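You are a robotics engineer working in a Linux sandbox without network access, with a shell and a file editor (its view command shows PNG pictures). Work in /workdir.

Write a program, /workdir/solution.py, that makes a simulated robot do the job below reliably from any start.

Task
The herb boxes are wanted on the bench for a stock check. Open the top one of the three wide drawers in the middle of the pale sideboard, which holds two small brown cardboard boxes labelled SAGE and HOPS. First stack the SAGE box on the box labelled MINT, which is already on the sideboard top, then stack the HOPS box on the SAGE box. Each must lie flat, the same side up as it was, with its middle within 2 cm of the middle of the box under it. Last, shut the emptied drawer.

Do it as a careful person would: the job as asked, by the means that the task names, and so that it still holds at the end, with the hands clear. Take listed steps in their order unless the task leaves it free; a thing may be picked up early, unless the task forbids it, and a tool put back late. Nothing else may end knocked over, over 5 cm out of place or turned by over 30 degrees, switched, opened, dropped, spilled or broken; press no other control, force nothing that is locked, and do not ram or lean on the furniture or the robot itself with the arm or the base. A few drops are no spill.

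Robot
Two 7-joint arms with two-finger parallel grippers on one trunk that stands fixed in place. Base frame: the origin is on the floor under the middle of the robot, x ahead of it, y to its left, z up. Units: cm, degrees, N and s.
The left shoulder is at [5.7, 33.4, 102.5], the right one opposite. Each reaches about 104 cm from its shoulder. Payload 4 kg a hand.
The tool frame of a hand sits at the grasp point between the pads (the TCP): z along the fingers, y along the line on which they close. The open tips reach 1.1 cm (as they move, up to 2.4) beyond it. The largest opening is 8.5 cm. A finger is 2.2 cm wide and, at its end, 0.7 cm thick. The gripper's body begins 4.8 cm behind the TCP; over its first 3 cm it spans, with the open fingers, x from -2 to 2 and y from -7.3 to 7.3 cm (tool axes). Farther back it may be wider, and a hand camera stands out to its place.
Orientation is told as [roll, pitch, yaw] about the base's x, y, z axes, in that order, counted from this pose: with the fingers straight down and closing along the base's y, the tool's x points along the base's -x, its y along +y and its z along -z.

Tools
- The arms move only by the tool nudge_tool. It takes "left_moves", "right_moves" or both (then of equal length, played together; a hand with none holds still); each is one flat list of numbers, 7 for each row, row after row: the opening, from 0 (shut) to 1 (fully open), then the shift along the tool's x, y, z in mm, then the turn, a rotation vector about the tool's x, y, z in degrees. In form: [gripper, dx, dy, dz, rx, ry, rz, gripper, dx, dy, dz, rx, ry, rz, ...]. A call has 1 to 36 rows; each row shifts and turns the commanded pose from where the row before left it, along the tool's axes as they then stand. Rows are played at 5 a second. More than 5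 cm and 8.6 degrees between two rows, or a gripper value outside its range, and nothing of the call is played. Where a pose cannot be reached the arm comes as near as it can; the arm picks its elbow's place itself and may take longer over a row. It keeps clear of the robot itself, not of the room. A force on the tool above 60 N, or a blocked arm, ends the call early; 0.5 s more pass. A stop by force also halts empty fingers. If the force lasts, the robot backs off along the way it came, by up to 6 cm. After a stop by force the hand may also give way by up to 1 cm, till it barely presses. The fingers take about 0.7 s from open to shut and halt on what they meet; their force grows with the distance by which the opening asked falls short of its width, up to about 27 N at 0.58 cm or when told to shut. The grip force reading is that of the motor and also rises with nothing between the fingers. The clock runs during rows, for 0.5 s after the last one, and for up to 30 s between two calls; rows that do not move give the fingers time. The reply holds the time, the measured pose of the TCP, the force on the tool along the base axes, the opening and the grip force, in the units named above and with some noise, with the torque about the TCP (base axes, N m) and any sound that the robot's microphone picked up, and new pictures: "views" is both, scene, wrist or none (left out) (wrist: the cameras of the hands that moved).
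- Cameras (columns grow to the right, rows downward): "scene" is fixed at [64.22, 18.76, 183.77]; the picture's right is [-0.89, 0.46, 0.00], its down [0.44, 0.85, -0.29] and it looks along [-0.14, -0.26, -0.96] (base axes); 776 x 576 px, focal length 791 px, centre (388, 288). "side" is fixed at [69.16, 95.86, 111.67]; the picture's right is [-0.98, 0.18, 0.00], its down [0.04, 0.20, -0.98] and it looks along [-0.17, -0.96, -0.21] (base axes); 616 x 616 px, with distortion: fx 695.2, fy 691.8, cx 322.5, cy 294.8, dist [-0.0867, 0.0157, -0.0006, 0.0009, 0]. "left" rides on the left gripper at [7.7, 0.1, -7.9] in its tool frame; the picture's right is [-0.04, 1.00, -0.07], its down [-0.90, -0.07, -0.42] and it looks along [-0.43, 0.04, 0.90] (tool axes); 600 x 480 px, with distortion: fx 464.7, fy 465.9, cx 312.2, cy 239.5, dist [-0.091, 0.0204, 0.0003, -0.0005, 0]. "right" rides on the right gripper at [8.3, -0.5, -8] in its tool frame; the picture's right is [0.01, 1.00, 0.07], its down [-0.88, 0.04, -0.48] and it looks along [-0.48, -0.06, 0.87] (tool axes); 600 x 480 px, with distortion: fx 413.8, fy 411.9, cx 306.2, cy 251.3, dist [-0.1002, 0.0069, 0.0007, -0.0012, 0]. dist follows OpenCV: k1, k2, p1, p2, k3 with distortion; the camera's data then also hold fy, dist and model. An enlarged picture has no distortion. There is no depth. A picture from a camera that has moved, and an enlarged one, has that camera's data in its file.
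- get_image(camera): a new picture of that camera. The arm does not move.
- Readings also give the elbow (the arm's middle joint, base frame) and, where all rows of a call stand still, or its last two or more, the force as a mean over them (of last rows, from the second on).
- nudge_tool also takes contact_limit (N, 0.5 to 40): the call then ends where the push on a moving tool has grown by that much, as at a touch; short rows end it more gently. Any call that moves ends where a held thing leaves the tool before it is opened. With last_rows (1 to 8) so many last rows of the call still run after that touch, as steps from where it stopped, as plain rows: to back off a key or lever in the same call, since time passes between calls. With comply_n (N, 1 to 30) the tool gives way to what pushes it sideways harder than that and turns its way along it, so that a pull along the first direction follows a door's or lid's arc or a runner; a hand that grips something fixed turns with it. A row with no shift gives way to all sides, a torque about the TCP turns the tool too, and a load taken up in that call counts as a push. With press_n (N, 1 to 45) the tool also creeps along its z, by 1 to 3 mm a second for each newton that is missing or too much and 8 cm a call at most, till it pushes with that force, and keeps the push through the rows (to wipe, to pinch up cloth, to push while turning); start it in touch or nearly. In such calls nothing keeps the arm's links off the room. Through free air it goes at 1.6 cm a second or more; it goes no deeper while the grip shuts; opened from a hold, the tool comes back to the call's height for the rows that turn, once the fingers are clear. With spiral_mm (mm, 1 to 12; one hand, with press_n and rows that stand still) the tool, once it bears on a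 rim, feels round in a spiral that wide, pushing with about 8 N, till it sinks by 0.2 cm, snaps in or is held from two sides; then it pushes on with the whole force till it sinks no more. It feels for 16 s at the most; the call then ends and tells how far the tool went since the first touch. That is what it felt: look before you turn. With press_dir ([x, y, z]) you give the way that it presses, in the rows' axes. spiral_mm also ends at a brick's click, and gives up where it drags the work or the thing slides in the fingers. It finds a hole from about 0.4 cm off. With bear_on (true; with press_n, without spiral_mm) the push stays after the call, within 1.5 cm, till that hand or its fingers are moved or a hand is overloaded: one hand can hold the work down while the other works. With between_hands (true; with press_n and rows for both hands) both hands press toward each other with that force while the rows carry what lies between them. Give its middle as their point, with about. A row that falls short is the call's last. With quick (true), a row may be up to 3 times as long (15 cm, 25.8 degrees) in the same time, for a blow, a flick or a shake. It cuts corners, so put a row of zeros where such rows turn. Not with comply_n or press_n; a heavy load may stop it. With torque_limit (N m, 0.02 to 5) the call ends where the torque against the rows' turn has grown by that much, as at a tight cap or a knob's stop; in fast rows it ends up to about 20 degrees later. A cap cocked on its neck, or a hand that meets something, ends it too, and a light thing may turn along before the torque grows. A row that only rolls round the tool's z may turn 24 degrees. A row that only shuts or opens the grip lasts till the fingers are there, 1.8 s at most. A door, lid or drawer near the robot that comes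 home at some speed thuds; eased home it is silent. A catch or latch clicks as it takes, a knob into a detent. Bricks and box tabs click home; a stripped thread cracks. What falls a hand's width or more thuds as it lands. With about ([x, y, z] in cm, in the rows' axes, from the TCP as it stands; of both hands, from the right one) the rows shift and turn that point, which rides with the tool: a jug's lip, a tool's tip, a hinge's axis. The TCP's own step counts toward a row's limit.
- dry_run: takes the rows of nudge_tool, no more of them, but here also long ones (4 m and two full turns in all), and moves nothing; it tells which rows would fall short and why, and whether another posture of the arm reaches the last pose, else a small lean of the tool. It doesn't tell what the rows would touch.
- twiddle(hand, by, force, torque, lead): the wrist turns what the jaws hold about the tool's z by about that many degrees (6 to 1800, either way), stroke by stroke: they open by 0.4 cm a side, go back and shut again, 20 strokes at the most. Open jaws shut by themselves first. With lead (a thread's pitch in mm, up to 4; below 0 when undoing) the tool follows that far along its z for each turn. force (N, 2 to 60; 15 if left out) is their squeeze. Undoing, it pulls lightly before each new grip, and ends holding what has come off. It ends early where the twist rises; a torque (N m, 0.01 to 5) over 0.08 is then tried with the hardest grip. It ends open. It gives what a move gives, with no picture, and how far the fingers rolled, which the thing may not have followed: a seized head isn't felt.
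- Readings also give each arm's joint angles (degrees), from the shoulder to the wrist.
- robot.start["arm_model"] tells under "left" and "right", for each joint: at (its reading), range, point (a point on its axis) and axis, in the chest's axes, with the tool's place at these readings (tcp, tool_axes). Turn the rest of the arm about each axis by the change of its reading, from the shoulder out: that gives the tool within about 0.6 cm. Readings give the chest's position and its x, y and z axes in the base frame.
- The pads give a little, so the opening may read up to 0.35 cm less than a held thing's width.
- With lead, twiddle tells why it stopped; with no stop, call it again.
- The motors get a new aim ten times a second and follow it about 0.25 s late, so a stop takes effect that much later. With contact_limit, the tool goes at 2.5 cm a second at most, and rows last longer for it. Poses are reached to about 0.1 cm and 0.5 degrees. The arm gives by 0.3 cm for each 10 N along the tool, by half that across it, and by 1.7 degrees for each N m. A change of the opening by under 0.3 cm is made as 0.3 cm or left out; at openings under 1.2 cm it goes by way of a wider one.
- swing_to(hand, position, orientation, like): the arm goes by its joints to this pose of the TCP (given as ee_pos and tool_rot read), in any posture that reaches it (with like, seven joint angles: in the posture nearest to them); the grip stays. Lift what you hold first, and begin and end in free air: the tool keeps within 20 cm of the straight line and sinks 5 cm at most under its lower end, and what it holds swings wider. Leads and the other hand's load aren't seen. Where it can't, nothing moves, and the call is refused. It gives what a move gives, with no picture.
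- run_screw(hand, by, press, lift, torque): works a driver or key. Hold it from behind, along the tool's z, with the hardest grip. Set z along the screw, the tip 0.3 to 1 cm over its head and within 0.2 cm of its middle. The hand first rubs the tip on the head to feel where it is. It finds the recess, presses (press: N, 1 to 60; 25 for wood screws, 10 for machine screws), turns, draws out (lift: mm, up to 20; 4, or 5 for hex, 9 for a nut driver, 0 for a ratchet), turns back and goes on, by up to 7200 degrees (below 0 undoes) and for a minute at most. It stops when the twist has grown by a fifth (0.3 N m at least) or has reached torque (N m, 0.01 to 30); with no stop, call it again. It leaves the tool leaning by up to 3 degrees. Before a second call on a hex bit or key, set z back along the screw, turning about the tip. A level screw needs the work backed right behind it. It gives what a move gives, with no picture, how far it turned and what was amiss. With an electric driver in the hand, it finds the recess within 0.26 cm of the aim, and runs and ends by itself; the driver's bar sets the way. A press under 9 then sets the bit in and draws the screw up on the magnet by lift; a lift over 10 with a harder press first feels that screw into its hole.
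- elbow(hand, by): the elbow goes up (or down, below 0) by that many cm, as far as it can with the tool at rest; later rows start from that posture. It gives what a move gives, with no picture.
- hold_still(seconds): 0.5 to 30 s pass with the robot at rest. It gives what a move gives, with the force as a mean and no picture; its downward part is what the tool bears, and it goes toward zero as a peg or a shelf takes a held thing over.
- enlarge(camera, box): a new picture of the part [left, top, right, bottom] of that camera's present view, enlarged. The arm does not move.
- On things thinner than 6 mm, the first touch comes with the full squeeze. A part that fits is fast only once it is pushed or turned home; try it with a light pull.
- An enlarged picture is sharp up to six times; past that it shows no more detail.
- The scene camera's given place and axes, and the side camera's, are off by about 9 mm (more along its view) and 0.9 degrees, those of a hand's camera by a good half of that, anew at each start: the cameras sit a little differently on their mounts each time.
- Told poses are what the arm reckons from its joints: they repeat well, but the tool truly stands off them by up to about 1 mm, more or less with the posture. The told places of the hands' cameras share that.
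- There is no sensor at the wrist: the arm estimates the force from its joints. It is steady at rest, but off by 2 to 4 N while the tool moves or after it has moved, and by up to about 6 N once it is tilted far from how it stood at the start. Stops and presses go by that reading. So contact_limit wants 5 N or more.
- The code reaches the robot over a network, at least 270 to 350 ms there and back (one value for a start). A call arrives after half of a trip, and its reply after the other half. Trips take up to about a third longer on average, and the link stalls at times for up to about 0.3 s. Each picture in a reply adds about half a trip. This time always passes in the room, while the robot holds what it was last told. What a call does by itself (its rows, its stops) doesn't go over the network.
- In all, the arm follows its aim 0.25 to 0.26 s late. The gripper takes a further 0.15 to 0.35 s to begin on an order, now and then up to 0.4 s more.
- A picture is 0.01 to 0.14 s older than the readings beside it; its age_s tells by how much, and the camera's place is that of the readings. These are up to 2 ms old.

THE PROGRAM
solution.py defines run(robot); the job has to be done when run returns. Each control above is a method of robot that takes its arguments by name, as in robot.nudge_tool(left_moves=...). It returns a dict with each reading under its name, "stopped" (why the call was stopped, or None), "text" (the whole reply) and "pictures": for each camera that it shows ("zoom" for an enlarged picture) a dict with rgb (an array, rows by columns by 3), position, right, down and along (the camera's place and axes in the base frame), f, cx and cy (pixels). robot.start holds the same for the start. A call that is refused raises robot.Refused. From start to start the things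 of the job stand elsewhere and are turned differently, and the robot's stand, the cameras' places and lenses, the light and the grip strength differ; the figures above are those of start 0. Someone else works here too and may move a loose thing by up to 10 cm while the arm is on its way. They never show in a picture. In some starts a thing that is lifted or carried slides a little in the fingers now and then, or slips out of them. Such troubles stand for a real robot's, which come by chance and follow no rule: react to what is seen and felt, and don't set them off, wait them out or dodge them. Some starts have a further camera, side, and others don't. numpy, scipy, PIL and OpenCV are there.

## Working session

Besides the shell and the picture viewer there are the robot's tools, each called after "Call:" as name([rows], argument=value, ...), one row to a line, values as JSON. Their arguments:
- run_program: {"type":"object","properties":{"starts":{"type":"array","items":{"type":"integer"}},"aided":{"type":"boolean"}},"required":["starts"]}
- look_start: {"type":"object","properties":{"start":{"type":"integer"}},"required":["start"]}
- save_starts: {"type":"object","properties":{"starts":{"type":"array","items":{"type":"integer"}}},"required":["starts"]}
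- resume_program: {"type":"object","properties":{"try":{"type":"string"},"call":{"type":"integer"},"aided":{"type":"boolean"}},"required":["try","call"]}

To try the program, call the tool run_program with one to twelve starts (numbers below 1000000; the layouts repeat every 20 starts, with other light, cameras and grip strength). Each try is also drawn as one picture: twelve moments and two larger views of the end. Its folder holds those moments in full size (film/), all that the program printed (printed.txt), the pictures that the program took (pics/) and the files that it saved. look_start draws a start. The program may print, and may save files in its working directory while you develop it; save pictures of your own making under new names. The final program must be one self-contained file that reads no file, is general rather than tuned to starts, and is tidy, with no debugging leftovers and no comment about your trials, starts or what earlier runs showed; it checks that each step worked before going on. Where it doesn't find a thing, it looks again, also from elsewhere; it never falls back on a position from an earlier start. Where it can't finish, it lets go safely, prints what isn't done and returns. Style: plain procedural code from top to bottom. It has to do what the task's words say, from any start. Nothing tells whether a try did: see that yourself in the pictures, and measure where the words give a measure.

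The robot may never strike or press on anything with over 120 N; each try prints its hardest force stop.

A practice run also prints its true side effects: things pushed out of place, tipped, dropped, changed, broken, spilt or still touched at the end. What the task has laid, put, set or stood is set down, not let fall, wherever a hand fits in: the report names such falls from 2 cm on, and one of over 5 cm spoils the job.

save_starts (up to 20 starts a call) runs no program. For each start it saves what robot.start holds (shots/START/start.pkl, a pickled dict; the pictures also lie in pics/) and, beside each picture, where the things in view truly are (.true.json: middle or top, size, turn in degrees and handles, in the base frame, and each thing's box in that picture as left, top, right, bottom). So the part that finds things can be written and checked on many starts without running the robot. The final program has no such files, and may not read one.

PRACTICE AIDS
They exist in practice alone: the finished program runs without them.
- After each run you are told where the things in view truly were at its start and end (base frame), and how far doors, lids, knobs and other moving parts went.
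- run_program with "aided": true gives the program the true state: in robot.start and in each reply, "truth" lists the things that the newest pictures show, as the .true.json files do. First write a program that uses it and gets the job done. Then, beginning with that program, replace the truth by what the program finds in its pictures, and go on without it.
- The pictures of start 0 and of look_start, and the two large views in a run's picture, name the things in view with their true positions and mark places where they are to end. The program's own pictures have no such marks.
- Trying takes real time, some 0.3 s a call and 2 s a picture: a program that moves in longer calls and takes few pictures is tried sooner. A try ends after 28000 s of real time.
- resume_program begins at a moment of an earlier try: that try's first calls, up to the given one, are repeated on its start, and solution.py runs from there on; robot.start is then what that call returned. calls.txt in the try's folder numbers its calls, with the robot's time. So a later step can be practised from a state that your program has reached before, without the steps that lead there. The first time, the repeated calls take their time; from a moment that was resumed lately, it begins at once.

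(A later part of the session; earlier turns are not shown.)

```bash
cd /workdir && ls && wc -l src/*.py && cat src/10_head.py src/20_arm.py
```

```text
dev
lay.py
pics
runs
shots
solution.py
src
start0
  159 src/10_head.py
  246 src/20_arm.py
  252 src/30_see.py
  233 src/40_find.py
  106 src/50_plan.py
  199 src/60_task.py
 1195 total
"""Opens the sideboard's top drawer, stacks SAGE and then HOPS on MINT, and shuts the drawer.

Units are cm, degrees and N. A pose is a 4 x 4 matrix in the base frame unless said otherwise.
The sideboard's frame has its origin in the shut top drawer's knob, x into the sideboard, z up.
A box's frame has its origin in the box's middle, x along the lettering, z out of the label.
"""
import itertools

import cv2
import numpy as np
from scipy import ndimage
from scipy.optimize import least_squares, minimize
from scipy.spatial.transform import Rotation

# The sideboard's shape, in its own frame.
TRAVEL = 34.8
TOP_Z = 15.0
TOP_EDGE_X = 1.0
FLOOR_Z = -9.4
FRONT_X = (2.3, 4.1)
FRONT_TOP_Z = 12.3
INSIDE_X = (5.4, 41.7)
INSIDE_Y = 15.4
KNOB_WIDTH = 3.4
OTHER_KNOBS = np.array([[0, 22.6, 0.3], [0, -22.6, 0.3], [0, 0, -25.6], [0, 0, -51.2]])

# A herb box, and the print on its label at one character a millimetre.
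BOX = np.array([7.5, 5.5, 4.0])
LABEL = (6.0, 3.3)
LETTERING = {
    "SAGE": """
        ..:+++++:.....:##:........:++++++:..+++++++++:..
        ..#+...+:.....+##+......:##:...:++...+##..::+:..
        .:#:...::.....+:##:.....##+......+...+##....::..
        .:#+.........:+.##+....:##:......:...+##........
        .:###+:......+:.+##....+##...........+##...+....
        ..:#####:...:+..:##:...+##...........+##+++#....
        ....:+###...++:::##+...+##....+++++..+##..:+....
        ......:##:..#+++++##:..+##.....+##...+##...:....
        .+:....+#:.:+....:##+..:##:....+##...+##.....+..
        .+:....+#..+:.....###...+##....+##...+##.....#..
        .+#+::+#:.:#::...:+##+...:##:::+#+..:+##+++++#..
        ...::::...:::....:::::.....:::::....::::::::::..""",
    "HOPS": """
        .+++++:.:++++:...:+++++:...:+++++++:....+++++:..
        ..+##....:##....+#:...:#+....##:.:##:..#+...:+..
        ..+##....:##...+#+.....+#+...##:..+##.:#:....+..
        ..+##....:##...##+.....+##...##:..+##.:##:......
        ..+##....:##..:##:.....:##:..##:..+##..###+:....
        ..+##++++###..:##:.....:##:..##:.:##:..:#####:..
        ..+##....:##..:##:.....:##:..###+++:.....:+###..
        ..+##....:##...##+.....:##...##:............+#:.
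        ..+##....:##...+#+.....+#+...##:......::....:#:.
        ..+##....:##...:##:...:##:...##:......:+....+#..
        .:+##:..:+##+:..:+#:::#+:...:##+:.....:#+::++:..
        .:::::..:::::......:::......:::::.......::::....""",
    "MINT": """
        .:+++:.....:+++:.::+++:.:++:...::+:.++++++++++:.
        ..+##+.....+##+...:##:...###:....+..+:..+#+..:+.
        ..++##:...:++#+...:##....++##:...+..+...+#+...+.
        ..+:+#+...+:+#+...:##....+.+#+...+......+#+.....
        ..+::##..:+.+#+...:##....+.:##+..+......+#+.....
        ..+:.##:.+:.+#+...:##....+..:##:.+......+#+.....
        ..+:.+#+:+..+#+...:##....+...+##:+......+#+.....
        ..+:.:##+:..+#+...:##:...+....+##+......+#+.....
        ..+:..+##...+#+...:##:...+.....+#+......+#+.....
        ..+:..:#+...+#+...:##....+.....:#+......+#+.....
        .:+::..+:..:##+:.:+##::.:+:.....:+.....:##+:....
        .:::.......:::::..::::..:::............:::::....""",
}
SMALL_PRINT = """
        ..:....:......:.................
        ..::...:......+.....:+:::+......
        .:+:::::.::..:+......+:+.+...::.
        +.+.+.:+:++:+.+.....::.+.+..::+:
        +.+.+.:+::.:+:+:...::..+.:..+.+.
        :::::.::.::.:::::..+::.::...::+.
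        ...............:............:::."""

# The robot's shape. Blocks are (x from, x to, y from, y to, z from, z to).
WIDEST = 8.5
UPPER_ARM, FOREARM, HAND_LENGTH = 42.1, 31.4, 31.0
PLATE_X = 18.5
TRUNK = np.array([[-12, PLATE_X, -48, 48, 66, 74], [-9, 2, -5, 5, 74, 160]])
HAND_BODY = [(-5.6, -3, -2, 2, -12.5, -8.5), (6.3, 10.3, -1.9, 1.9, -12, -8),
             (3.5, 8, -4.7, 4.7, -17.3, -14.6), (-2, 2, -3, 3, -8, -4.8)]
SIDE = {"left": 1, "right": -1}
OTHER = {"left": "right", "right": "left"}
FINGERS_DOWN = np.diag([-1.0, 1.0, -1.0, 1.0])

state = {}


class Stuck(Exception):
    """A step cannot be finished."""


# ---------------------------------------------------------------- poses

def shift(x=0.0, y=0.0, z=0.0):
    pose = np.eye(4)
    pose[:3, 3] = x, y, z
    return pose


def turn(x=0.0, y=0.0, z=0.0):
    """The pose turned by this rotation vector."""
    pose = np.eye(4)
    pose[:3, :3] = cv2.Rodrigues(np.radians([x, y, z]))[0]
    return pose


def inverse(pose):
    return np.linalg.inv(pose)


def apply(pose, points):
    return np.asarray(points, float) @ pose[:3, :3].T + pose[:3, 3]


def heading(pose):
    return np.degrees(np.arctan2(pose[1, 0], pose[0, 0]))


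def distance(a, b):
    return np.linalg.norm(a[:3, 3] - b[:3, 3])


def turn_between(a, b):
    return Rotation.from_matrix(a[:3, :3].T @ b[:3, :3]).as_rotvec(degrees=True)


def standing_at(pose, point):
    moved = pose.copy()
    moved[:3, 3] = point
    return moved


def tool_pose(point, yaw=0.0, tilt=0.0, spin=0.0):
    """Fingers raised by tilt from straight down toward the heading yaw, and spun about themselves."""
    return shift(*point) @ turn(z=yaw) @ turn(y=-tilt) @ turn(z=spin) @ FINGERS_DOWN


def steps_along(poses, step, angle=8.0):
    """Evenly spaced poses on straight lines through the given ones, without the first."""
    out = []
    for a, b in zip(poses, poses[1:]):
        vector = turn_between(a, b)
        count = max(1, int(np.ceil(max(distance(a, b) / step, np.linalg.norm(vector) / angle))))
        for part in np.arange(1, count + 1) / count:
            out.append(standing_at(a @ turn(*vector * part), a[:3, 3] + (b[:3, 3] - a[:3, 3]) * part))
    return out


def on_board(point):
    """A base-frame point in the sideboard's frame."""
    return apply(inverse(state["board"]), point)


# ---------------------------------------------------------------- the arm's model

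def arm_pose(hand, joints):
    """The tool's pose, and each joint's axis and place, at these joint angles."""
    start = state["robot"].start
    model = start["arm_model"][hand]
    frame = shift(*start["chest position"])
    frame[:3, :3] = np.array(start["chest axes"]).T
    axes, places = [], []
    for angle, rest, axis, point in zip(joints, model["at"], np.array(model["axis"]), np.array(model["point"])):
        axes.append(frame[:3, :3] @ axis)
        places.append(apply(frame, point))
        about = turn(*axis * (angle - rest))
        about[:3, 3] = point - about[:3, :3] @ point
        frame = frame @ about
    end = shift(*model["tcp"])
    end[:3, :3] = np.array(model["tool_axes"]).T
    return frame @ end, np.array(axes), np.array(places)


def stretch(hand, pose):
    """How far the wrist is from the shoulder."""
    return np.linalg.norm(pose[..., :3, 3] - HAND_LENGTH * pose[..., :3, 2] - state["shoulder"][hand], axis=-1)


def follow(hand, joints, poses):
    """The joint angles after tracking the poses, or None if the arm can't or would graze the room."""
    limits = np.array(state["robot"].start["arm_model"][hand]["range"])
    joints = np.array(joints, float)
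    for goal in poses:
        for _ in range(8):
            pose, axes, places = arm_pose(hand, joints)
            twist = cv2.Rodrigues(goal[:3, :3] @ pose[:3, :3].T)[0].ravel()
            error = np.r_[(goal[:3, 3] - pose[:3, 3]) / 100, twist]
            if np.linalg.norm(error) < 0.002:
                break
            jacobian = np.c_[np.cross(axes, pose[:3, 3] - places) / 100, axes].T
            joints += np.degrees(jacobian.T @ np.linalg.solve(jacobian @ jacobian.T + 3e-4 * np.eye(6), error))
        else:
            return None
        if np.any(joints < limits[:, 0] + 4) or np.any(joints > limits[:, 1] - 4):
            return None
        if "board" in state and gaps(on_board(np.linspace(places[3], places[5], 6)), room_blocks()).min() < 7:
            return None
    return joints


def posture(hand, pose):
    """Joint angles that reach the pose with the elbow up, or None."""
    reach = apply(pose, [0, 0, -HAND_LENGTH]) - state["shoulder"][hand]
    length = np.linalg.norm(reach)
    if not 27 < length < UPPER_ARM + FOREARM - 0.7:
        return None
    swing = np.degrees(np.arctan2(reach[1], reach[0]))
    lean = np.degrees(np.arccos(reach[2] / length)
                      - np.arccos((UPPER_ARM**2 + length**2 - FOREARM**2) / (2 * UPPER_ARM * length)))
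    bend = np.degrees(np.arccos((length**2 - UPPER_ARM**2 - FOREARM**2) / (2 * UPPER_ARM * FOREARM)))
    straight, axes, _ = arm_pose(hand, np.zeros(7))
    wrist = turn(y=-lean - bend) @ turn(z=-swing) @ pose @ inverse(straight)
    wrist_angles = np.degrees([np.arctan2(wrist[1, 2], wrist[0, 2]), np.arccos(np.clip(wrist[2, 2], -1, 1)),
                               np.arctan2(wrist[2, 1], -wrist[2, 0])])
    return follow(hand, np.r_[swing, lean, 0, bend, wrist_angles] * np.sign(axes.sum(axis=1)), [pose])


# ---------------------------------------------------------------- keeping clear

def room_blocks():
    """The sideboard, its drawer as far as it is open, and what stands on and over it."""
    fixed = [(TOP_EDGE_X, 50, -70, 70, FRONT_TOP_Z, TOP_Z), (FRONT_X[0], 50, -70, 70, -72, -13),
             (FRONT_X[0], 50, 18.5, 70, -72, TOP_Z), (FRONT_X[0], 50, -70, -18.5, -72, TOP_Z),
             (-1, 3, 20.8, 24.4, -1, 2.6), (-1, 3, -24.4, -20.8, -1, 2.6),  # door knobs
             (10, 36, -58, -11, TOP_Z, 22.5), (7.5, 36, -58, -13.5, TOP_Z, 24),  # hot plate
             (22, 40, 14, 42, TOP_Z, 23),  # pan
             (27, 50, -6, 66, 33, 72),  # wall cabinet
             (44, 60, -90, 90, -72, 150), (-150, 60, -90, -72, -72, 150)]  # walls
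    drawer = np.array([(*FRONT_X, -20, 20, -13, FRONT_TOP_Z), (-1, 3, -1.7, 1.7, -1.7, 1.7),
                       (4, INSIDE_X[0], -17, 17, -12, 2.6), (INSIDE_X[1], 43, -17, 17, -12, 7),
                       (4, 43, INSIDE_Y, 17.5, -12, 6.8), (4, 43, -17.5, -INSIDE_Y, -12, 6.8),
                       (4, 43, -17, 17, -12, FLOOR_Z)])
    drawer[:, :2] -= state["open"]
    return np.r_[fixed, drawer]


def gaps(points, blocks):
    """Each point's distance to the nearest block, below zero inside one."""
    blocks = np.asarray(blocks, float)
    outside = np.maximum(blocks[:, 0::2] - points[..., None, :], points[..., None, :] - blocks[:, 1::2])
    return (np.linalg.norm(np.maximum(outside, 0), axis=-1) + np.minimum(outside.max(axis=-1), 0)).min(axis=-1)


def block_points(block, spacing=2.5):
    sides = [np.linspace(a, b, 2 + int(abs(b - a) / spacing)) for a, b in np.reshape(block, (3, 2))]
    return np.array(list(itertools.product(*sides)))


def box_block():
    return np.c_[-BOX / 2, BOX / 2].ravel()


def hand_points(width):
    """Points on the outline of the hand and wrist at this opening, in the tool's frame."""
    tip = np.interp(width, [0, 5.5, WIDEST], [2.4, 1.95, 1.1])
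    knuckle = np.interp(width, [0, 5.5, WIDEST], [6.1, 6.8, 6.8])
    finger = np.r_[block_points((-1.1, 1.1, width / 2, width / 2 + 0.7, tip - 1.8, tip)),
                   [(x * half, y, z) for x in (-1, 1) for half, y, z in
                    [(1.1, width / 2 + 1.4, tip - 3.7), (2, width / 2 + 0.8, tip - 4.2),
                     (1.5, width / 2 + 3, tip - 4.6), (1.5, (width / 2 + 3 + knuckle) / 2, tip - 7.2),
                     (1.5, knuckle, tip - 9.8)]]]
    ring = np.radians(np.arange(0, 360, 30))
    wrist = [(radius * np.cos(a), radius * np.sin(a), z) for a in ring for z, radius in
             [(-9, 3.9), (-12, 3.9), (-15, 3.9), (-17.5, 3.8), (-20, 3.7), (-22.5, 3.7), (-25, 4), (-28, 5.2),
              (-31, 5.5), (-35, 5)]]
    return np.vstack([finger, finger * [1, -1, 1], wrist, *map(block_points, HAND_BODY)])


def clearance(hand, poses, points, boxes=(), ground=None):
    """How far points that ride with the tool stay from the room, the robot and the boxes, over these poses.

    With the height of a ground, the points may come near that, but have to stay over it.
    """
    poses = np.asarray(poses)
    placed = (points @ poses[:, :3, :3].transpose(0, 2, 1) + poses[:, None, :3, 3]).reshape(-1, 3)
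    blocks = room_blocks()
    if ground is not None:
        if placed[:, 2].min() < ground + 0.35:
            return 0.0
        blocks = blocks[blocks[:, 5] + state["board"][2, 3] > ground + 1]
    nearest = [gaps(on_board(placed), blocks).min(), gaps(placed, TRUNK).min(),
               np.linalg.norm(placed[::4, None] - state["spine"][OTHER[hand]], axis=-1).min() - 11]
    return min(nearest + [gaps(apply(inverse(box), placed), [box_block()]).min() for box in boxes])


# ---------------------------------------------------------------- moving

def reading(hand, name):
    return np.array(state["reply"][f"{hand}_{name}"], float)


def tool(hand):
    pose = shift(*reading(hand, "ee_pos"))
    pose[:3, :3] = Rotation.from_euler("xyz", reading(hand, "tool_rot"), degrees=True).as_matrix()
    return pose @ FINGERS_DOWN


def rows_for(poses, width):
    return [[float(v) for v in (width / WIDEST, *(inverse(a) @ b)[:3, 3] * 10, *turn_between(a, b))]
            for a, b in zip(poses, poses[1:])]


def take_reply(reply):
    state["reply"] = reply
    for hand in SIDE:
        wrist = apply(tool(hand), [0, 0, -HAND_LENGTH])
        state["spine"][hand] = np.r_[np.linspace(apply(tool(hand), [0, 0, -5]), wrist, 5),
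                                     np.linspace(wrist, reading(hand, "elbow"), 5)]


def aim(hand):
    """The pose that the tool is told to hold, from which the next rows count."""
    return state["aim"].get(hand, tool(hand))


def play(hand, rows, **options):
    """Plays the rows; False if a call was stopped."""
    for first in range(0, len(rows), 36):
        take_reply(state["robot"].nudge_tool(**{f"{hand}_moves": sum(rows[first:first + 36], [])}, **options))
        if state["reply"]["stopped"]:
            state["aim"].pop(hand, None)
            return False
    return True


def glide(hand, *goals, step=3.0, **options):
    """Moves the tool on straight lines through the goals; tells whether it arrived."""
    here = aim(hand)
    rows = rows_for([here] + steps_along([here, *goals], step), state["width"][hand])
    arrived = play(hand, rows, **options) and is_at(hand, goals[-1])
    state["aim"][hand] = goals[-1]
    if not arrived or "comply_n" in options:
        del state["aim"][hand]
    return arrived


def is_at(hand, goal):
    return distance(tool(hand), goal) < 2 and np.linalg.norm(turn_between(tool(hand), goal)) < 8


def grip(hand, width):
    """Sets the opening and gives the one reached."""
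    width = float(np.clip(width, 0, WIDEST))
    if width != state["width"][hand]:
        state["width"][hand] = width
        play(hand, [[width / WIDEST, 0, 0, 0, 0, 0, 0]] * 2)
    return float(reading(hand, "grip_width"))


def swing(hand, goal, joints):
    angles = Rotation.from_matrix((goal @ FINGERS_DOWN)[:3, :3]).as_euler("xyz", degrees=True)
    try:
        take_reply(state["robot"].swing_to(hand=hand, position=goal[:3, 3].tolist(), orientation=angles.tolist(),
                                           like=joints.tolist()))
    except state["robot"].Refused:
        return False
    state["aim"].pop(hand, None)
    if state["reply"]["stopped"] or not is_at(hand, goal):
        return False
    state["aim"][hand] = goal
    return True


def ways_out(pose):
    """Ever longer ways from the pose into the free air in front of the sideboard."""
    back = pose @ shift(z=-7)
    x, y, z = on_board(back[:3, 3])
    risen = standing_at(pose, apply(state["board"], [x if z > TOP_Z else min(x, -9), y, max(z, 24)]))
    free = standing_at(pose, apply(state["board"], [np.clip(x, -24, -16), 0.5 * y, max(z, 34)]))
    return [[pose], [pose, back], [pose, back, risen], [pose, back, risen, free]]


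def travel(hand, goal):
    """Takes the empty hand to the goal, elbow up, by the shortest way that is clear; tells whether it arrived."""
    if distance(tool(hand), goal) < 0.4 and np.linalg.norm(turn_between(tool(hand), goal)) < 1:
        return True
    points, boxes = hand_points(state["width"][hand]), state["boxes"].values()
    ways = sorted(itertools.product(ways_out(tool(hand)), ways_out(goal)), key=lambda w: len(w[0]) + len(w[1]))
    for leave, arrive in ways:
        leaving, arriving = steps_along(leave, 3), steps_along(arrive[::-1], 3)
        first, second = follow(hand, reading(hand, "joint angles"), leaving), posture(hand, arrive[-1])
        if first is None or second is None or follow(hand, second, arriving) is None:
            continue
        swept = [arm_pose(hand, joints)[0] for joints in np.linspace(first, second, 30)]
        if clearance(hand, swept, points, boxes) < 3:
            continue
        if clearance(hand, leaving + swept[:1] + arriving, points, boxes) < 0.4:
            continue
        if leaving and not glide(hand, *leave[1:]):
            return False
        if swing(hand, arrive[-1], second):
            return not arriving or glide(hand, *arrive[-2::-1])
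        direct = steps_along([tool(hand), *arrive[::-1]], 3)
        if follow(hand, reading(hand, "joint angles"), direct) is None:
            return False
        return clearance(hand, direct, points, boxes) > 1.5 and glide(hand, *arrive[::-1])
    return False
```

```bash
cd /workdir && cat src/30_see.py src/40_find.py
```

```text
# ---------------------------------------------------------------- pictures

def as_view(hand, picture):
    told = shift(*picture["position"])
    told[:3, :3] = np.array([picture["right"], picture["down"], picture["along"]]).T
    return {"hand": hand, "told": told, "rgb": picture["rgb"], "log": np.log(picture["rgb"].astype(np.float32) + 10),
            "focal": np.array([picture["f"], picture.get("fy", picture["f"])]),
            "centre": np.array([picture["cx"], picture["cy"]]) - 0.5, "dist": picture.get("dist", np.zeros(5))}


def camera(view):
    """The camera's pose, with the measured error of its mount taken out."""
    return view["told"] @ state["mount"][view["hand"]]


def project(view, points):
    """Pixel places and depths of base-frame points. Points far outside the view get the pixel -1000."""
    seen = apply(inverse(camera(view)), points)
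    depth = np.maximum(seen[..., 2], 0.1)
    x, y = seen[..., 0] / depth, seen[..., 1] / depth
    k1, k2, p1, p2, k3 = view["dist"]
    r2 = x * x + y * y
    radial = 1 + r2 * (k1 + r2 * (k2 + r2 * k3))
    bent = np.stack([x * radial + 2 * p1 * x * y + p2 * (r2 + 2 * x * x),
                     y * radial + 2 * p2 * x * y + p1 * (r2 + 2 * y * y)], axis=-1)
    return np.where((r2 < 1.8)[..., None], bent * view["focal"] + view["centre"], -1000), depth


def in_picture(view, pixels, margin=0):
    return np.all((pixels >= margin) & (pixels <= np.array(view["rgb"].shape[1::-1]) - 1 - margin), axis=-1)


def sample(image, pixels):
    """The image's values at these pixel places."""
    flat = pixels.reshape(-1, 2).astype(np.float32)
    padded = np.resize(flat, (len(flat) // 1000 + 1, 1000, 2))
    values = cv2.remap(image, padded, None, cv2.INTER_LINEAR, borderMode=cv2.BORDER_REPLICATE)
    return values.reshape(-1, *image.shape[2:])[:len(flat)].reshape(*pixels.shape[:-1], *image.shape[2:])


def blur(image, sigma):
    return cv2.GaussianBlur(image, (0, 0), float(sigma))


def look(hand):
    return as_view(hand, state["robot"].get_image(camera=hand)["pictures"][hand])


def look_closely(hand, point, radius=7.0):
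    """An enlarged picture of what lies round the point; the whole picture if that is out of view."""
    view = dict(state["lens"][hand], told=tool(hand) @ state["bracket"][hand])
    pixel, depth = project(view, point)
    if not in_picture(view, pixel, 10):
        return look(hand)
    half = max(40.0, radius * view["focal"][0] / depth)
    box = np.clip([pixel - half, pixel + half], 0, view["rgb"].shape[1::-1]).astype(int)
    return as_view(hand, state["robot"].enlarge(camera=hand, box=box.ravel().tolist())["pictures"]["zoom"])


def grid(*axes):
    return np.stack(np.meshgrid(*axes, indexing="ij"), axis=-1)


# ---------------------------------------------------------------- finding knobs

def knob_evidence(view, points):
    """For each point, how much the picture shows a knob-sized spot on plain ground there (0 to 1)."""
    radii = 4 * 1.3 ** np.arange(9)
    if "spots" not in view:
        ground = np.log(cv2.medianBlur(np.ascontiguousarray(view["rgb"]), 101).astype(np.float32) + 10)
        odd = np.clip((np.abs(blur(view["log"], 0.7) - ground).max(axis=2) - 0.22) / 0.35, 0, 1)
        view["spots"] = np.array([np.maximum(blur(odd, 0.6 * r) - 1.3 * blur(odd, 1.8 * r), 0) * 2 for r in radii])
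    pixels, depth = project(view, points)
    size = np.interp(view["focal"][0] * KNOB_WIDTH / 2 / depth, radii, np.arange(len(radii)))
    return ndimage.map_coordinates(view["spots"], [size, pixels[..., 1], pixels[..., 0]], order=1)


def guess_sideboard(views):
    """The sideboard's pose and the drawer's opening that put the five knobs on the most knob-like spots."""
    corner, cell = np.array([25.0, -65.0, 10.0]), 0.8
    points = corner + cell * grid(range(95), range(163), range(90))
    evidence = sum(knob_evidence(view, points) for view in views)
    peaks = np.argwhere((evidence == ndimage.maximum_filter(evidence, 5)) & (evidence > 0.3 * evidence.max()))
    peaks = peaks[np.argsort(-evidence[tuple(peaks.T)])[:60]]
    tops = (corner + cell * (peaks[:, None] + grid(*[(-1, 0, 1)] * 3).reshape(-1, 3))).reshape(-1, 3)
    best = (0, None, None)
    for yaw, opening in itertools.product(np.arange(-20, 21, 1.5), np.arange(0, 25, 0.7)):
        offsets = apply(turn(z=yaw), np.r_[[[0, 0, 0]], OTHER_KNOBS + [opening, 0, 0]])
        cells = (tops[:, None] + offsets - corner) / cell
        scores = np.sqrt(ndimage.map_coordinates(evidence, cells.transpose(2, 0, 1), order=1)).sum(axis=1)
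        if len(scores) and scores.max() > best[0]:
            best = scores.max(), shift(*tops[scores.argmax()]) @ turn(z=yaw) @ shift(opening), opening
    return best[1:]


def knob_pixel(view, point, reach=1.3):
    """Where the middle of the knob's head near this point lies in the picture, by its outline; or None."""
    sight = state["board"][:3, :3].T @ (point - camera(view)[:3, 3])
    radii = np.array([0.9, KNOB_WIDTH / 2, KNOB_WIDTH / 2])
    across = np.linalg.svd([sight / radii])[2][1:]
    angles = np.linspace(0, 2 * np.pi, 40, endpoint=False)
    outline = point + (np.c_[np.cos(angles), np.sin(angles)] @ across * radii) @ state["board"][:3, :3].T
    middle, depth = project(view, point)
    scale = view["focal"][0] / depth
    if not in_picture(view, middle, 2.2 * scale):
        return None
    rim = project(view, outline)[0] - middle
    outward = rim / np.linalg.norm(rim, axis=1)[:, None] * max(1.2, 0.12 * scale)
    tried = middle + grid(*[np.linspace(-reach, reach, 61) * scale] * 2).reshape(-1, 1, 2)
    blue = blur(view["log"][..., 2], max(0.6, 0.04 * scale))
    step = sample(blue, tried + rim + outward) - sample(blue, tried + rim - outward)
    scores = np.tanh(np.maximum(step, -0.5 * step) / 0.25).mean(axis=1)
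    return tried[scores.argmax(), 0] if scores.max() > 0.5 else None


def knob_places(board, opening):
    return apply(board, np.r_[[[-opening, 0, 0]], OTHER_KNOBS])


def fit_sideboard(views):
    """Refines the sideboard's pose and the drawer's opening; tells whether enough knobs agree with them."""
    board, opening = state["board"], state["open"]
    found = [(view, index, knob_pixel(view, point))
             for view in views for index, point in enumerate(knob_places(board, opening))]
    found = [sighting for sighting in found if sighting[2] is not None]
    if len(found) < 6:
        return False

    def misses(change):
        knobs = knob_places(board @ shift(*change[:3]) @ turn(z=change[3]), opening + change[4])
        return np.concatenate([miss(view, knobs[index], pixel) for view, index, pixel in found])

    fit = least_squares(misses, np.zeros(5), loss="soft_l1", f_scale=0.25)
    state["board"], state["open"] = board @ shift(*fit.x[:3]) @ turn(z=fit.x[3]), opening + fit.x[4]
    agreeing = [index for (_, index, _), off in zip(found, fit.fun.reshape(-1, 2)) if np.linalg.norm(off) < 1.2]
    return agreeing.count(0) >= 2 and len(set(agreeing)) >= 4 and len(agreeing) >= 6


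def miss(view, point, pixel):
    """By how many cm the pixel's line of sight passes the point."""
    expected, depth = project(view, point)
    return (pixel - expected) * depth / view["focal"]


# ---------------------------------------------------------------- reading labels

def label_points():
    """A millimetre grid on the labelled face, rows from the lettering's top down, in the box's frame."""
    return grid((24.5 - np.arange(50)) / 10, (np.arange(70) - 34.5) / 10, [BOX[2] / 2])[:, :, 0][..., [1, 0, 2]]


def label_layers(name):
    """How much paper and how much ink there is at each of the label points."""
    paper = np.clip((np.array(LABEL) / 2 - np.abs(label_points()[..., :2])) * 10 + 0.5, 0, 1).prod(axis=2)
    ink = np.zeros_like(paper)
    for art, top, left in (LETTERING[name], 15, 11), (SMALL_PRINT, 30, 19):
        shades = np.array([[".:+#".index(mark) / 3 for mark in line] for line in art.split()])
        ink[top:top + len(shades), left:left + shades.shape[1]] = shades
    return paper.astype(np.float32), ink.astype(np.float32)


def detail(image, fine, coarse):
    return blur(image, fine) - blur(image, coarse)


def likeness(a, b):
    a, b = a - a.mean(), b - b.mean()
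    return float((a * b).sum() / (np.linalg.norm(a) * np.linalg.norm(b) + 1e-9))


def label_brightness(view, point):
    """The picture's green and blue, in which paper stands out from card, smoothed to the label grid."""
    scale = view["focal"][0] / max(project(view, point)[1], 8.0)
    return blur(view["log"][..., 1:].mean(axis=2), max(0.3, 0.04 * scale))


def spot_labels(view, area, height, names):
    """Rough poses of boxes whose level labels show in this area (x from, x to, y from, y to) at this height."""
    middle = state["board"] @ shift(np.mean(area[:2]), np.mean(area[2:]), height)
    half = np.hypot(area[1] - area[0], area[3] - area[2]) / 2 + 4.5
    ticks = np.arange(-half, half, 0.2)
    plane = grid(-ticks, ticks, [0.0])[:, :, 0][..., [1, 0, 2]]
    centres = (plane[12:-12, 17:-17] + 0.0)
    image = label_brightness(view, middle[:3, 3])
    patterns = {}
    for name in names:
        paper, ink = label_layers(name)
        patterns[name] = detail(cv2.resize(0.5 * paper - ink, (35, 25), interpolation=cv2.INTER_AREA), 0.8, 3)
    guesses = []
    for yaw in range(0, 360, 8):
        frame = middle @ turn(z=yaw)
        flat = detail(sample(image, project(view, apply(frame, plane))[0]), 0.8, 3)
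        place = on_board(apply(frame, centres))
        allowed = np.all((place[..., :2] > area[0::2]) & (place[..., :2] < area[1::2]), axis=-1)
        allowed &= cv2.blur(flat * flat, (35, 25))[12:-12, 17:-17] > 0.01**2
        for name, pattern in patterns.items():
            scores = cv2.matchTemplate(flat, pattern, cv2.TM_CCOEFF_NORMED) * allowed
            peak = np.unravel_index(scores.argmax(), scores.shape)
            guesses.append((scores[peak], name, frame @ shift(*centres[peak]) @ shift(z=-BOX[2] / 2)))
    kept = []
    for score, name, pose in sorted(guesses, key=lambda guess: -guess[0]):
        same = [other for other_name, other in kept if other_name == name]
        if score > 0.4 and len(same) < 3 and all(distance(pose, other) > 3 for other in same):
            kept.append((name, pose))
    return kept


def read_label(view, name, guess):
    """The pose of the named box, by aligning its label near the guess; None if the label there isn't this one."""
    points = label_points()
    paper, ink = label_layers(name)
    image = label_brightness(view, guess[:3, 3])
    face = shift(z=BOX[2] / 2)

    def moved(change):
        return guess @ face @ shift(*change[:3]) @ turn(*change[3:] * 10) @ inverse(face)

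    def patch(change):
        return sample(image, project(view, apply(moved(change), points))[0])

    change = np.zeros(6)
    for fine, coarse, firmness in (2.5, 8, 0.1), (1.2, 5, 0.03), (0.7, 4, 0.015):
        layers = np.linalg.qr(np.c_[detail(paper, fine, coarse).ravel(), detail(ink, fine, coarse).ravel()])[0]

        def unexplained(change):
            seen = detail(patch(change), fine, coarse).ravel()
            seen = seen / (np.linalg.norm(seen) + 1e-6)
            return np.r_[seen - layers @ (layers.T @ seen), firmness * change[2:5]]

        def slopes(change):
            return np.array([unexplained(change + d) - unexplained(change - d) for d in np.eye(6) * 0.02]).T / 0.04

        fit = least_squares(unexplained, change, slopes, max_nfev=15)
        change = fit.x
    word = np.s_[13:29, 9:61]
    seen = -detail(patch(change), 0.7, 2.5)[word]
    match = {other: likeness(seen, detail(label_layers(other)[1], 0.9, 2.5)[word]) for other in LETTERING}
    state["last"] = (2 * fit.cost, match)  # DEV
    if match[name] > 0.6 and match[name] == max(match.values()) and fit.cost < 0.3:
        return moved(change)
    return None


def find_labels(view, area, height, names):
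    """The poses of those of the named boxes that lie label up in this area with their tops near this height."""
    found = {}
    for name, guess in spot_labels(view, area, height, names):
        if name not in found and (pose := read_label(view, name, guess)) is not None:
            found[name] = pose
    return found


# ---------------------------------------------------------------- getting to know the place

def find_sideboard():
    """Finds the sideboard roughly by its knobs, from further places if the first pictures don't show it."""
    views = [state["lens"][hand] for hand in SIDE]
    for aside, yaw, tilt in (22, -15, 8), (30, -35, 20), (20, 10, 0), (None, None, None):
        board, opening = guess_sideboard(views)
        if board is not None:
            state.update(board=board, open=opening)
            if fit_sideboard(views):
                return
            del state["board"]
        for hand in SIDE if aside else ():
            goal = tool_pose([33, aside * SIDE[hand], 114], yaw * SIDE[hand], tilt, (20 - yaw) * SIDE[hand])
            joints = posture(hand, goal)
            if joints is not None and swing(hand, goal, joints):
                views.append(look(hand))
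    raise Stuck("the sideboard's knobs were not found")


def stand_by(hand):
    """Puts this hand to the side, where its camera overlooks the sideboard's top."""
    side = SIDE[hand]
    for x, spin in itertools.product((-12, -18, -24), (180, 160, 200)):
        if travel(hand, state["board"] @ tool_pose([x, 36 * side, 46], -50 * side, 68, spin)):
            return
    raise Stuck(f"the {hand} hand found no way to the side")


def face_point(hand, point, away, tilt, spin, yaw=0.0):
    """Points the hand's camera at the point, as nearly from this distance and side as the arm can."""
    toward = point - state["shoulder"][hand]
    ahead = np.degrees(np.arctan2(toward[1], toward[0])) / 2
    changes = sorted(itertools.product((0, 5, 10, 16, 22), (0, 10, -10, 20, 30, 40), (0, 20, -20, 40, -40)),
                     key=lambda change: 1.5 * change[0] + abs(change[1]) + 0.5 * abs(change[2]))
    for farther, flatter, spun in changes:
        sight = np.array([-0.3, 0, 0.954])
        goal = tool_pose(point, ahead + yaw, tilt + flatter, spin + spun)
        goal = goal @ shift(*-(state["bracket"][hand][:3, 3] + (away + farther) * sight))
        if goal[2, :3] @ sight > -0.45 or posture(hand, goal) is None:
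            continue
        if clearance(hand, [goal], hand_points(WIDEST), state["boxes"].values()) > 4 and travel(hand, goal):
            return True
    return False


def fit_mounts(sightings):
    """Finds the cameras' mount errors that make the sightings of one level box agree; gives the box or None."""
    rough = levelled(camera(sightings[0][0]) @ sightings[0][1])

    def unpack(values):
        mounts = {hand: shift(*v[:3]) @ turn(*v[3:]) for hand, v in zip(SIDE, values[5:].reshape(2, 6))}
        return rough @ shift(*values[:3]) @ turn(z=values[3]), mounts

    def disagreement(values):
        box, mounts = unpack(values)
        terms = [values[4:5] / 0.01, values[5:] / 0.4]
        for view, seen in sightings:
            pose = view["told"] @ mounts[view["hand"]]
            off = apply(inverse(pose), box[:3, 3]) - seen[:3, 3] * (1 + values[4])
            sight = seen[:3, 3] / np.linalg.norm(seen[:3, 3])
            terms += [(off - 0.5 * sight * (off @ sight)) / 0.07, turn_between(box, pose @ seen) / [1.2, 1.2, 0.3]]
        return np.concatenate(terms)

    fit = least_squares(disagreement, np.zeros(17))
    dbg("mounts", fit.x[4:], "res", np.abs(fit.fun[13:]).reshape(-1, 6).max(1))  # DEV
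    if np.abs(fit.fun[13:]).max() > 6:
        return None
    box, state["mount"] = unpack(fit.x)
    return box


def calibrate(hand):
    """Looks at one label on the top from several sides, to measure how the hand's camera really sits."""
    for _ in range(3):
        found = search_top(hand, list(LETTERING), enough=1)
        if not found:
            continue
        name, box = next(iter(found.items()))
        state["boxes"][name] = box
        views = []
        for away, tilt, spin in (28, 5, 0), (22, 25, 90), (30, 55, 180), (24, 25, 260):
            if face_point(hand, box[:3, 3], away, tilt, spin * SIDE[hand]):
                views.append(look_closely(hand, box[:3, 3]))
        travel(hand, over_knobs(hand))
        views.append(look_closely(OTHER[hand], box[:3, 3], 9))
        sightings = [(view, inverse(camera(view)) @ pose) for view in views
                     if (pose := track_label(view, name, box)) is not None]
        if sum(view["hand"] == hand for view, _ in sightings) >= 3 and (box := fit_mounts(sightings)) is not None:
            state["boxes"][name] = box
            return
    raise Stuck("no box on the sideboard's top could be measured")


def work_with(hand):
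    """Makes this hand the working one and the other the watching one."""
    state["hand"] = hand
    stand_by(OTHER[hand])
    calibrate(hand)


def over_knobs(hand):
    return state["board"] @ tool_pose([-20, 0, 40], 0, 8, 10 * SIDE[hand])


def knob_grasp():
    return state["board"] @ tool_pose([-state["open"] - 0.1, 0, 0.1], 0, 40)


def measure_sideboard(hand):
    """Measures the sideboard again with the calibrated camera, from afar and from near the knob."""
    views = []
    for aside in 0, 6, -6:
        for goal in over_knobs(hand), knob_grasp() @ shift(z=-12):
            if travel(hand, goal @ shift(y=aside)):
                views.append(look(hand))
        fit_sideboard(views)
        if fit_sideboard(views):
            return
    raise Stuck("the sideboard's knobs could not be measured")


# ---------------------------------------------------------------- keeping track of the boxes

def upright(box):
    """A frame along the box's edges whose z is the one most nearly up, and the box's size along its axes."""
    up = np.abs(box[2, :3]).argmax()
    first, second = [axis for axis in range(3) if axis != up]
    frame = box.copy()
    frame[:3, 0], frame[:3, 2] = box[:3, first], box[:3, up] * np.sign(box[2, up])
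    frame[:3, 1] = np.cross(frame[:3, 2], frame[:3, 0])
    return frame, BOX[[first, second, up]]


def lean(box):
    return np.degrees(np.arccos(min(1.0, np.abs(box[2, :3]).max())))


def levelled(box):
    frame = upright(box)[0]
    return shift(*box[:3, 3]) @ turn(z=heading(frame)) @ inverse(frame) @ box


def foot(box):
    """The height of the box's lowest corner, in the base frame."""
    return box[2, 3] - np.abs(box[2, :3]) @ BOX / 2


def in_drawer(box):
    return on_board(box[:3, 3])[2] < FRONT_TOP_Z


def settled(view, box):
    """The seen box laid flat and moved along the line of sight onto the level that it rests on, if it is near one."""
    if lean(box) > 9:
        return box
    box = levelled(box)
    levels = state["board"][2, 3] + np.add.outer([FLOOR_Z, TOP_Z], BOX[2] * np.arange(3)).ravel()
    rise = min(levels - foot(box), key=abs)
    sight = apply(box, [0, 0, BOX[2] / 2]) - camera(view)[:3, 3]
    return shift(*sight * rise / sight[2]) @ box if abs(rise) < 0.9 else box


def track_label(view, name, box, reach=4.0):
    """The pose of the named box, whose label should show within reach of where it was; or None."""
    pose = read_label(view, name, box)
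    if pose is None and box[2, 2] > 0.9:
        x, y, z = on_board(apply(box, [0, 0, BOX[2] / 2]))
        pose = find_labels(view, (x - reach, x + reach, y - reach, y + reach), z, [name]).get(name)
    dbg("track", name, view["hand"], None if pose is None else show(pose), state.get("last"))  # DEV
    return pose


def labels_on_top(view, names):
    found = {}
    for layers in 1, 2, 3:
        missing = [name for name in names if name not in found]
        if missing:
            found.update(find_labels(view, (0, 40, -22, 30), TOP_Z + layers * BOX[2], missing))
    return found


def search_top(hand, names, enough):
    """Looks for labels on the sideboard's top, from one place after another, till enough are found."""
    found = labels_on_top(look_closely(OTHER[hand], apply(state["board"], [15, 3, TOP_Z + 4]), 19), names)
    for x, y, tilt, spin in (12, 2, 10, 0), (16, 2, 55, 180), (16, 18, 55, 180), (16, -14, 55, 180):
        if len(found) < enough and face_point(hand, apply(state["board"], [x, y, TOP_Z + 4]), 36, tilt, spin):
            found.update(labels_on_top(look(hand), [name for name in names if name not in found]))
    return found


def over_drawer(hand):
    return state["board"] @ tool_pose([15 - state["open"], 0, 24], 0, -6, 10 * SIDE[hand])


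def take_stock():
    """Brings the poses of all three boxes up to date."""
    hand, boxes = state["hand"], state["boxes"]
    grip(hand, WIDEST)
    travel(hand, over_drawer(hand))
    found = {}
    view = look(hand)
    area = (INSIDE_X[0] - state["open"], INSIDE_X[1] - state["open"], -INSIDE_Y, INSIDE_Y)
    for name, box in find_labels(view, area, FLOOR_Z + BOX[2], list(LETTERING)).items():
        found[name] = settled(view, box)
    for name, box in sorted(boxes.items(), key=lambda item: -item[1][2, 3]):
        if name in found or in_drawer(box):
            continue
        if any(covers(other, box) for other in found.values()):
            found[name] = box
            continue
        view = look_closely(OTHER[hand], box[:3, 3], 14)
        if (pose := track_label(view, name, box, 12)) is not None:
            found[name] = settled(view, pose)
    missing = [name for name in LETTERING if name not in found]
    if missing:
        found.update(search_top(hand, missing, len(missing)))
    dbg("stock", {n: show(b) for n, b in found.items()})  # DEV
    if len(found) < 3:
        raise Stuck("a box was not found")
    boxes.update(found)


def covers(upper, lower):
    return 2 < upper[2, 3] - lower[2, 3] < 7 and np.linalg.norm(upper[:2, 3] - lower[:2, 3]) < 4.5


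def rests_on(name, under):
    upper, lower = state["boxes"][name], state["boxes"][under]
    return (upper[2, 2] > 0.99 and abs(upper[2, 3] - lower[2, 3] - BOX[2]) < 1
            and np.linalg.norm(upper[:2, 3] - lower[:2, 3]) < 1.2)
```

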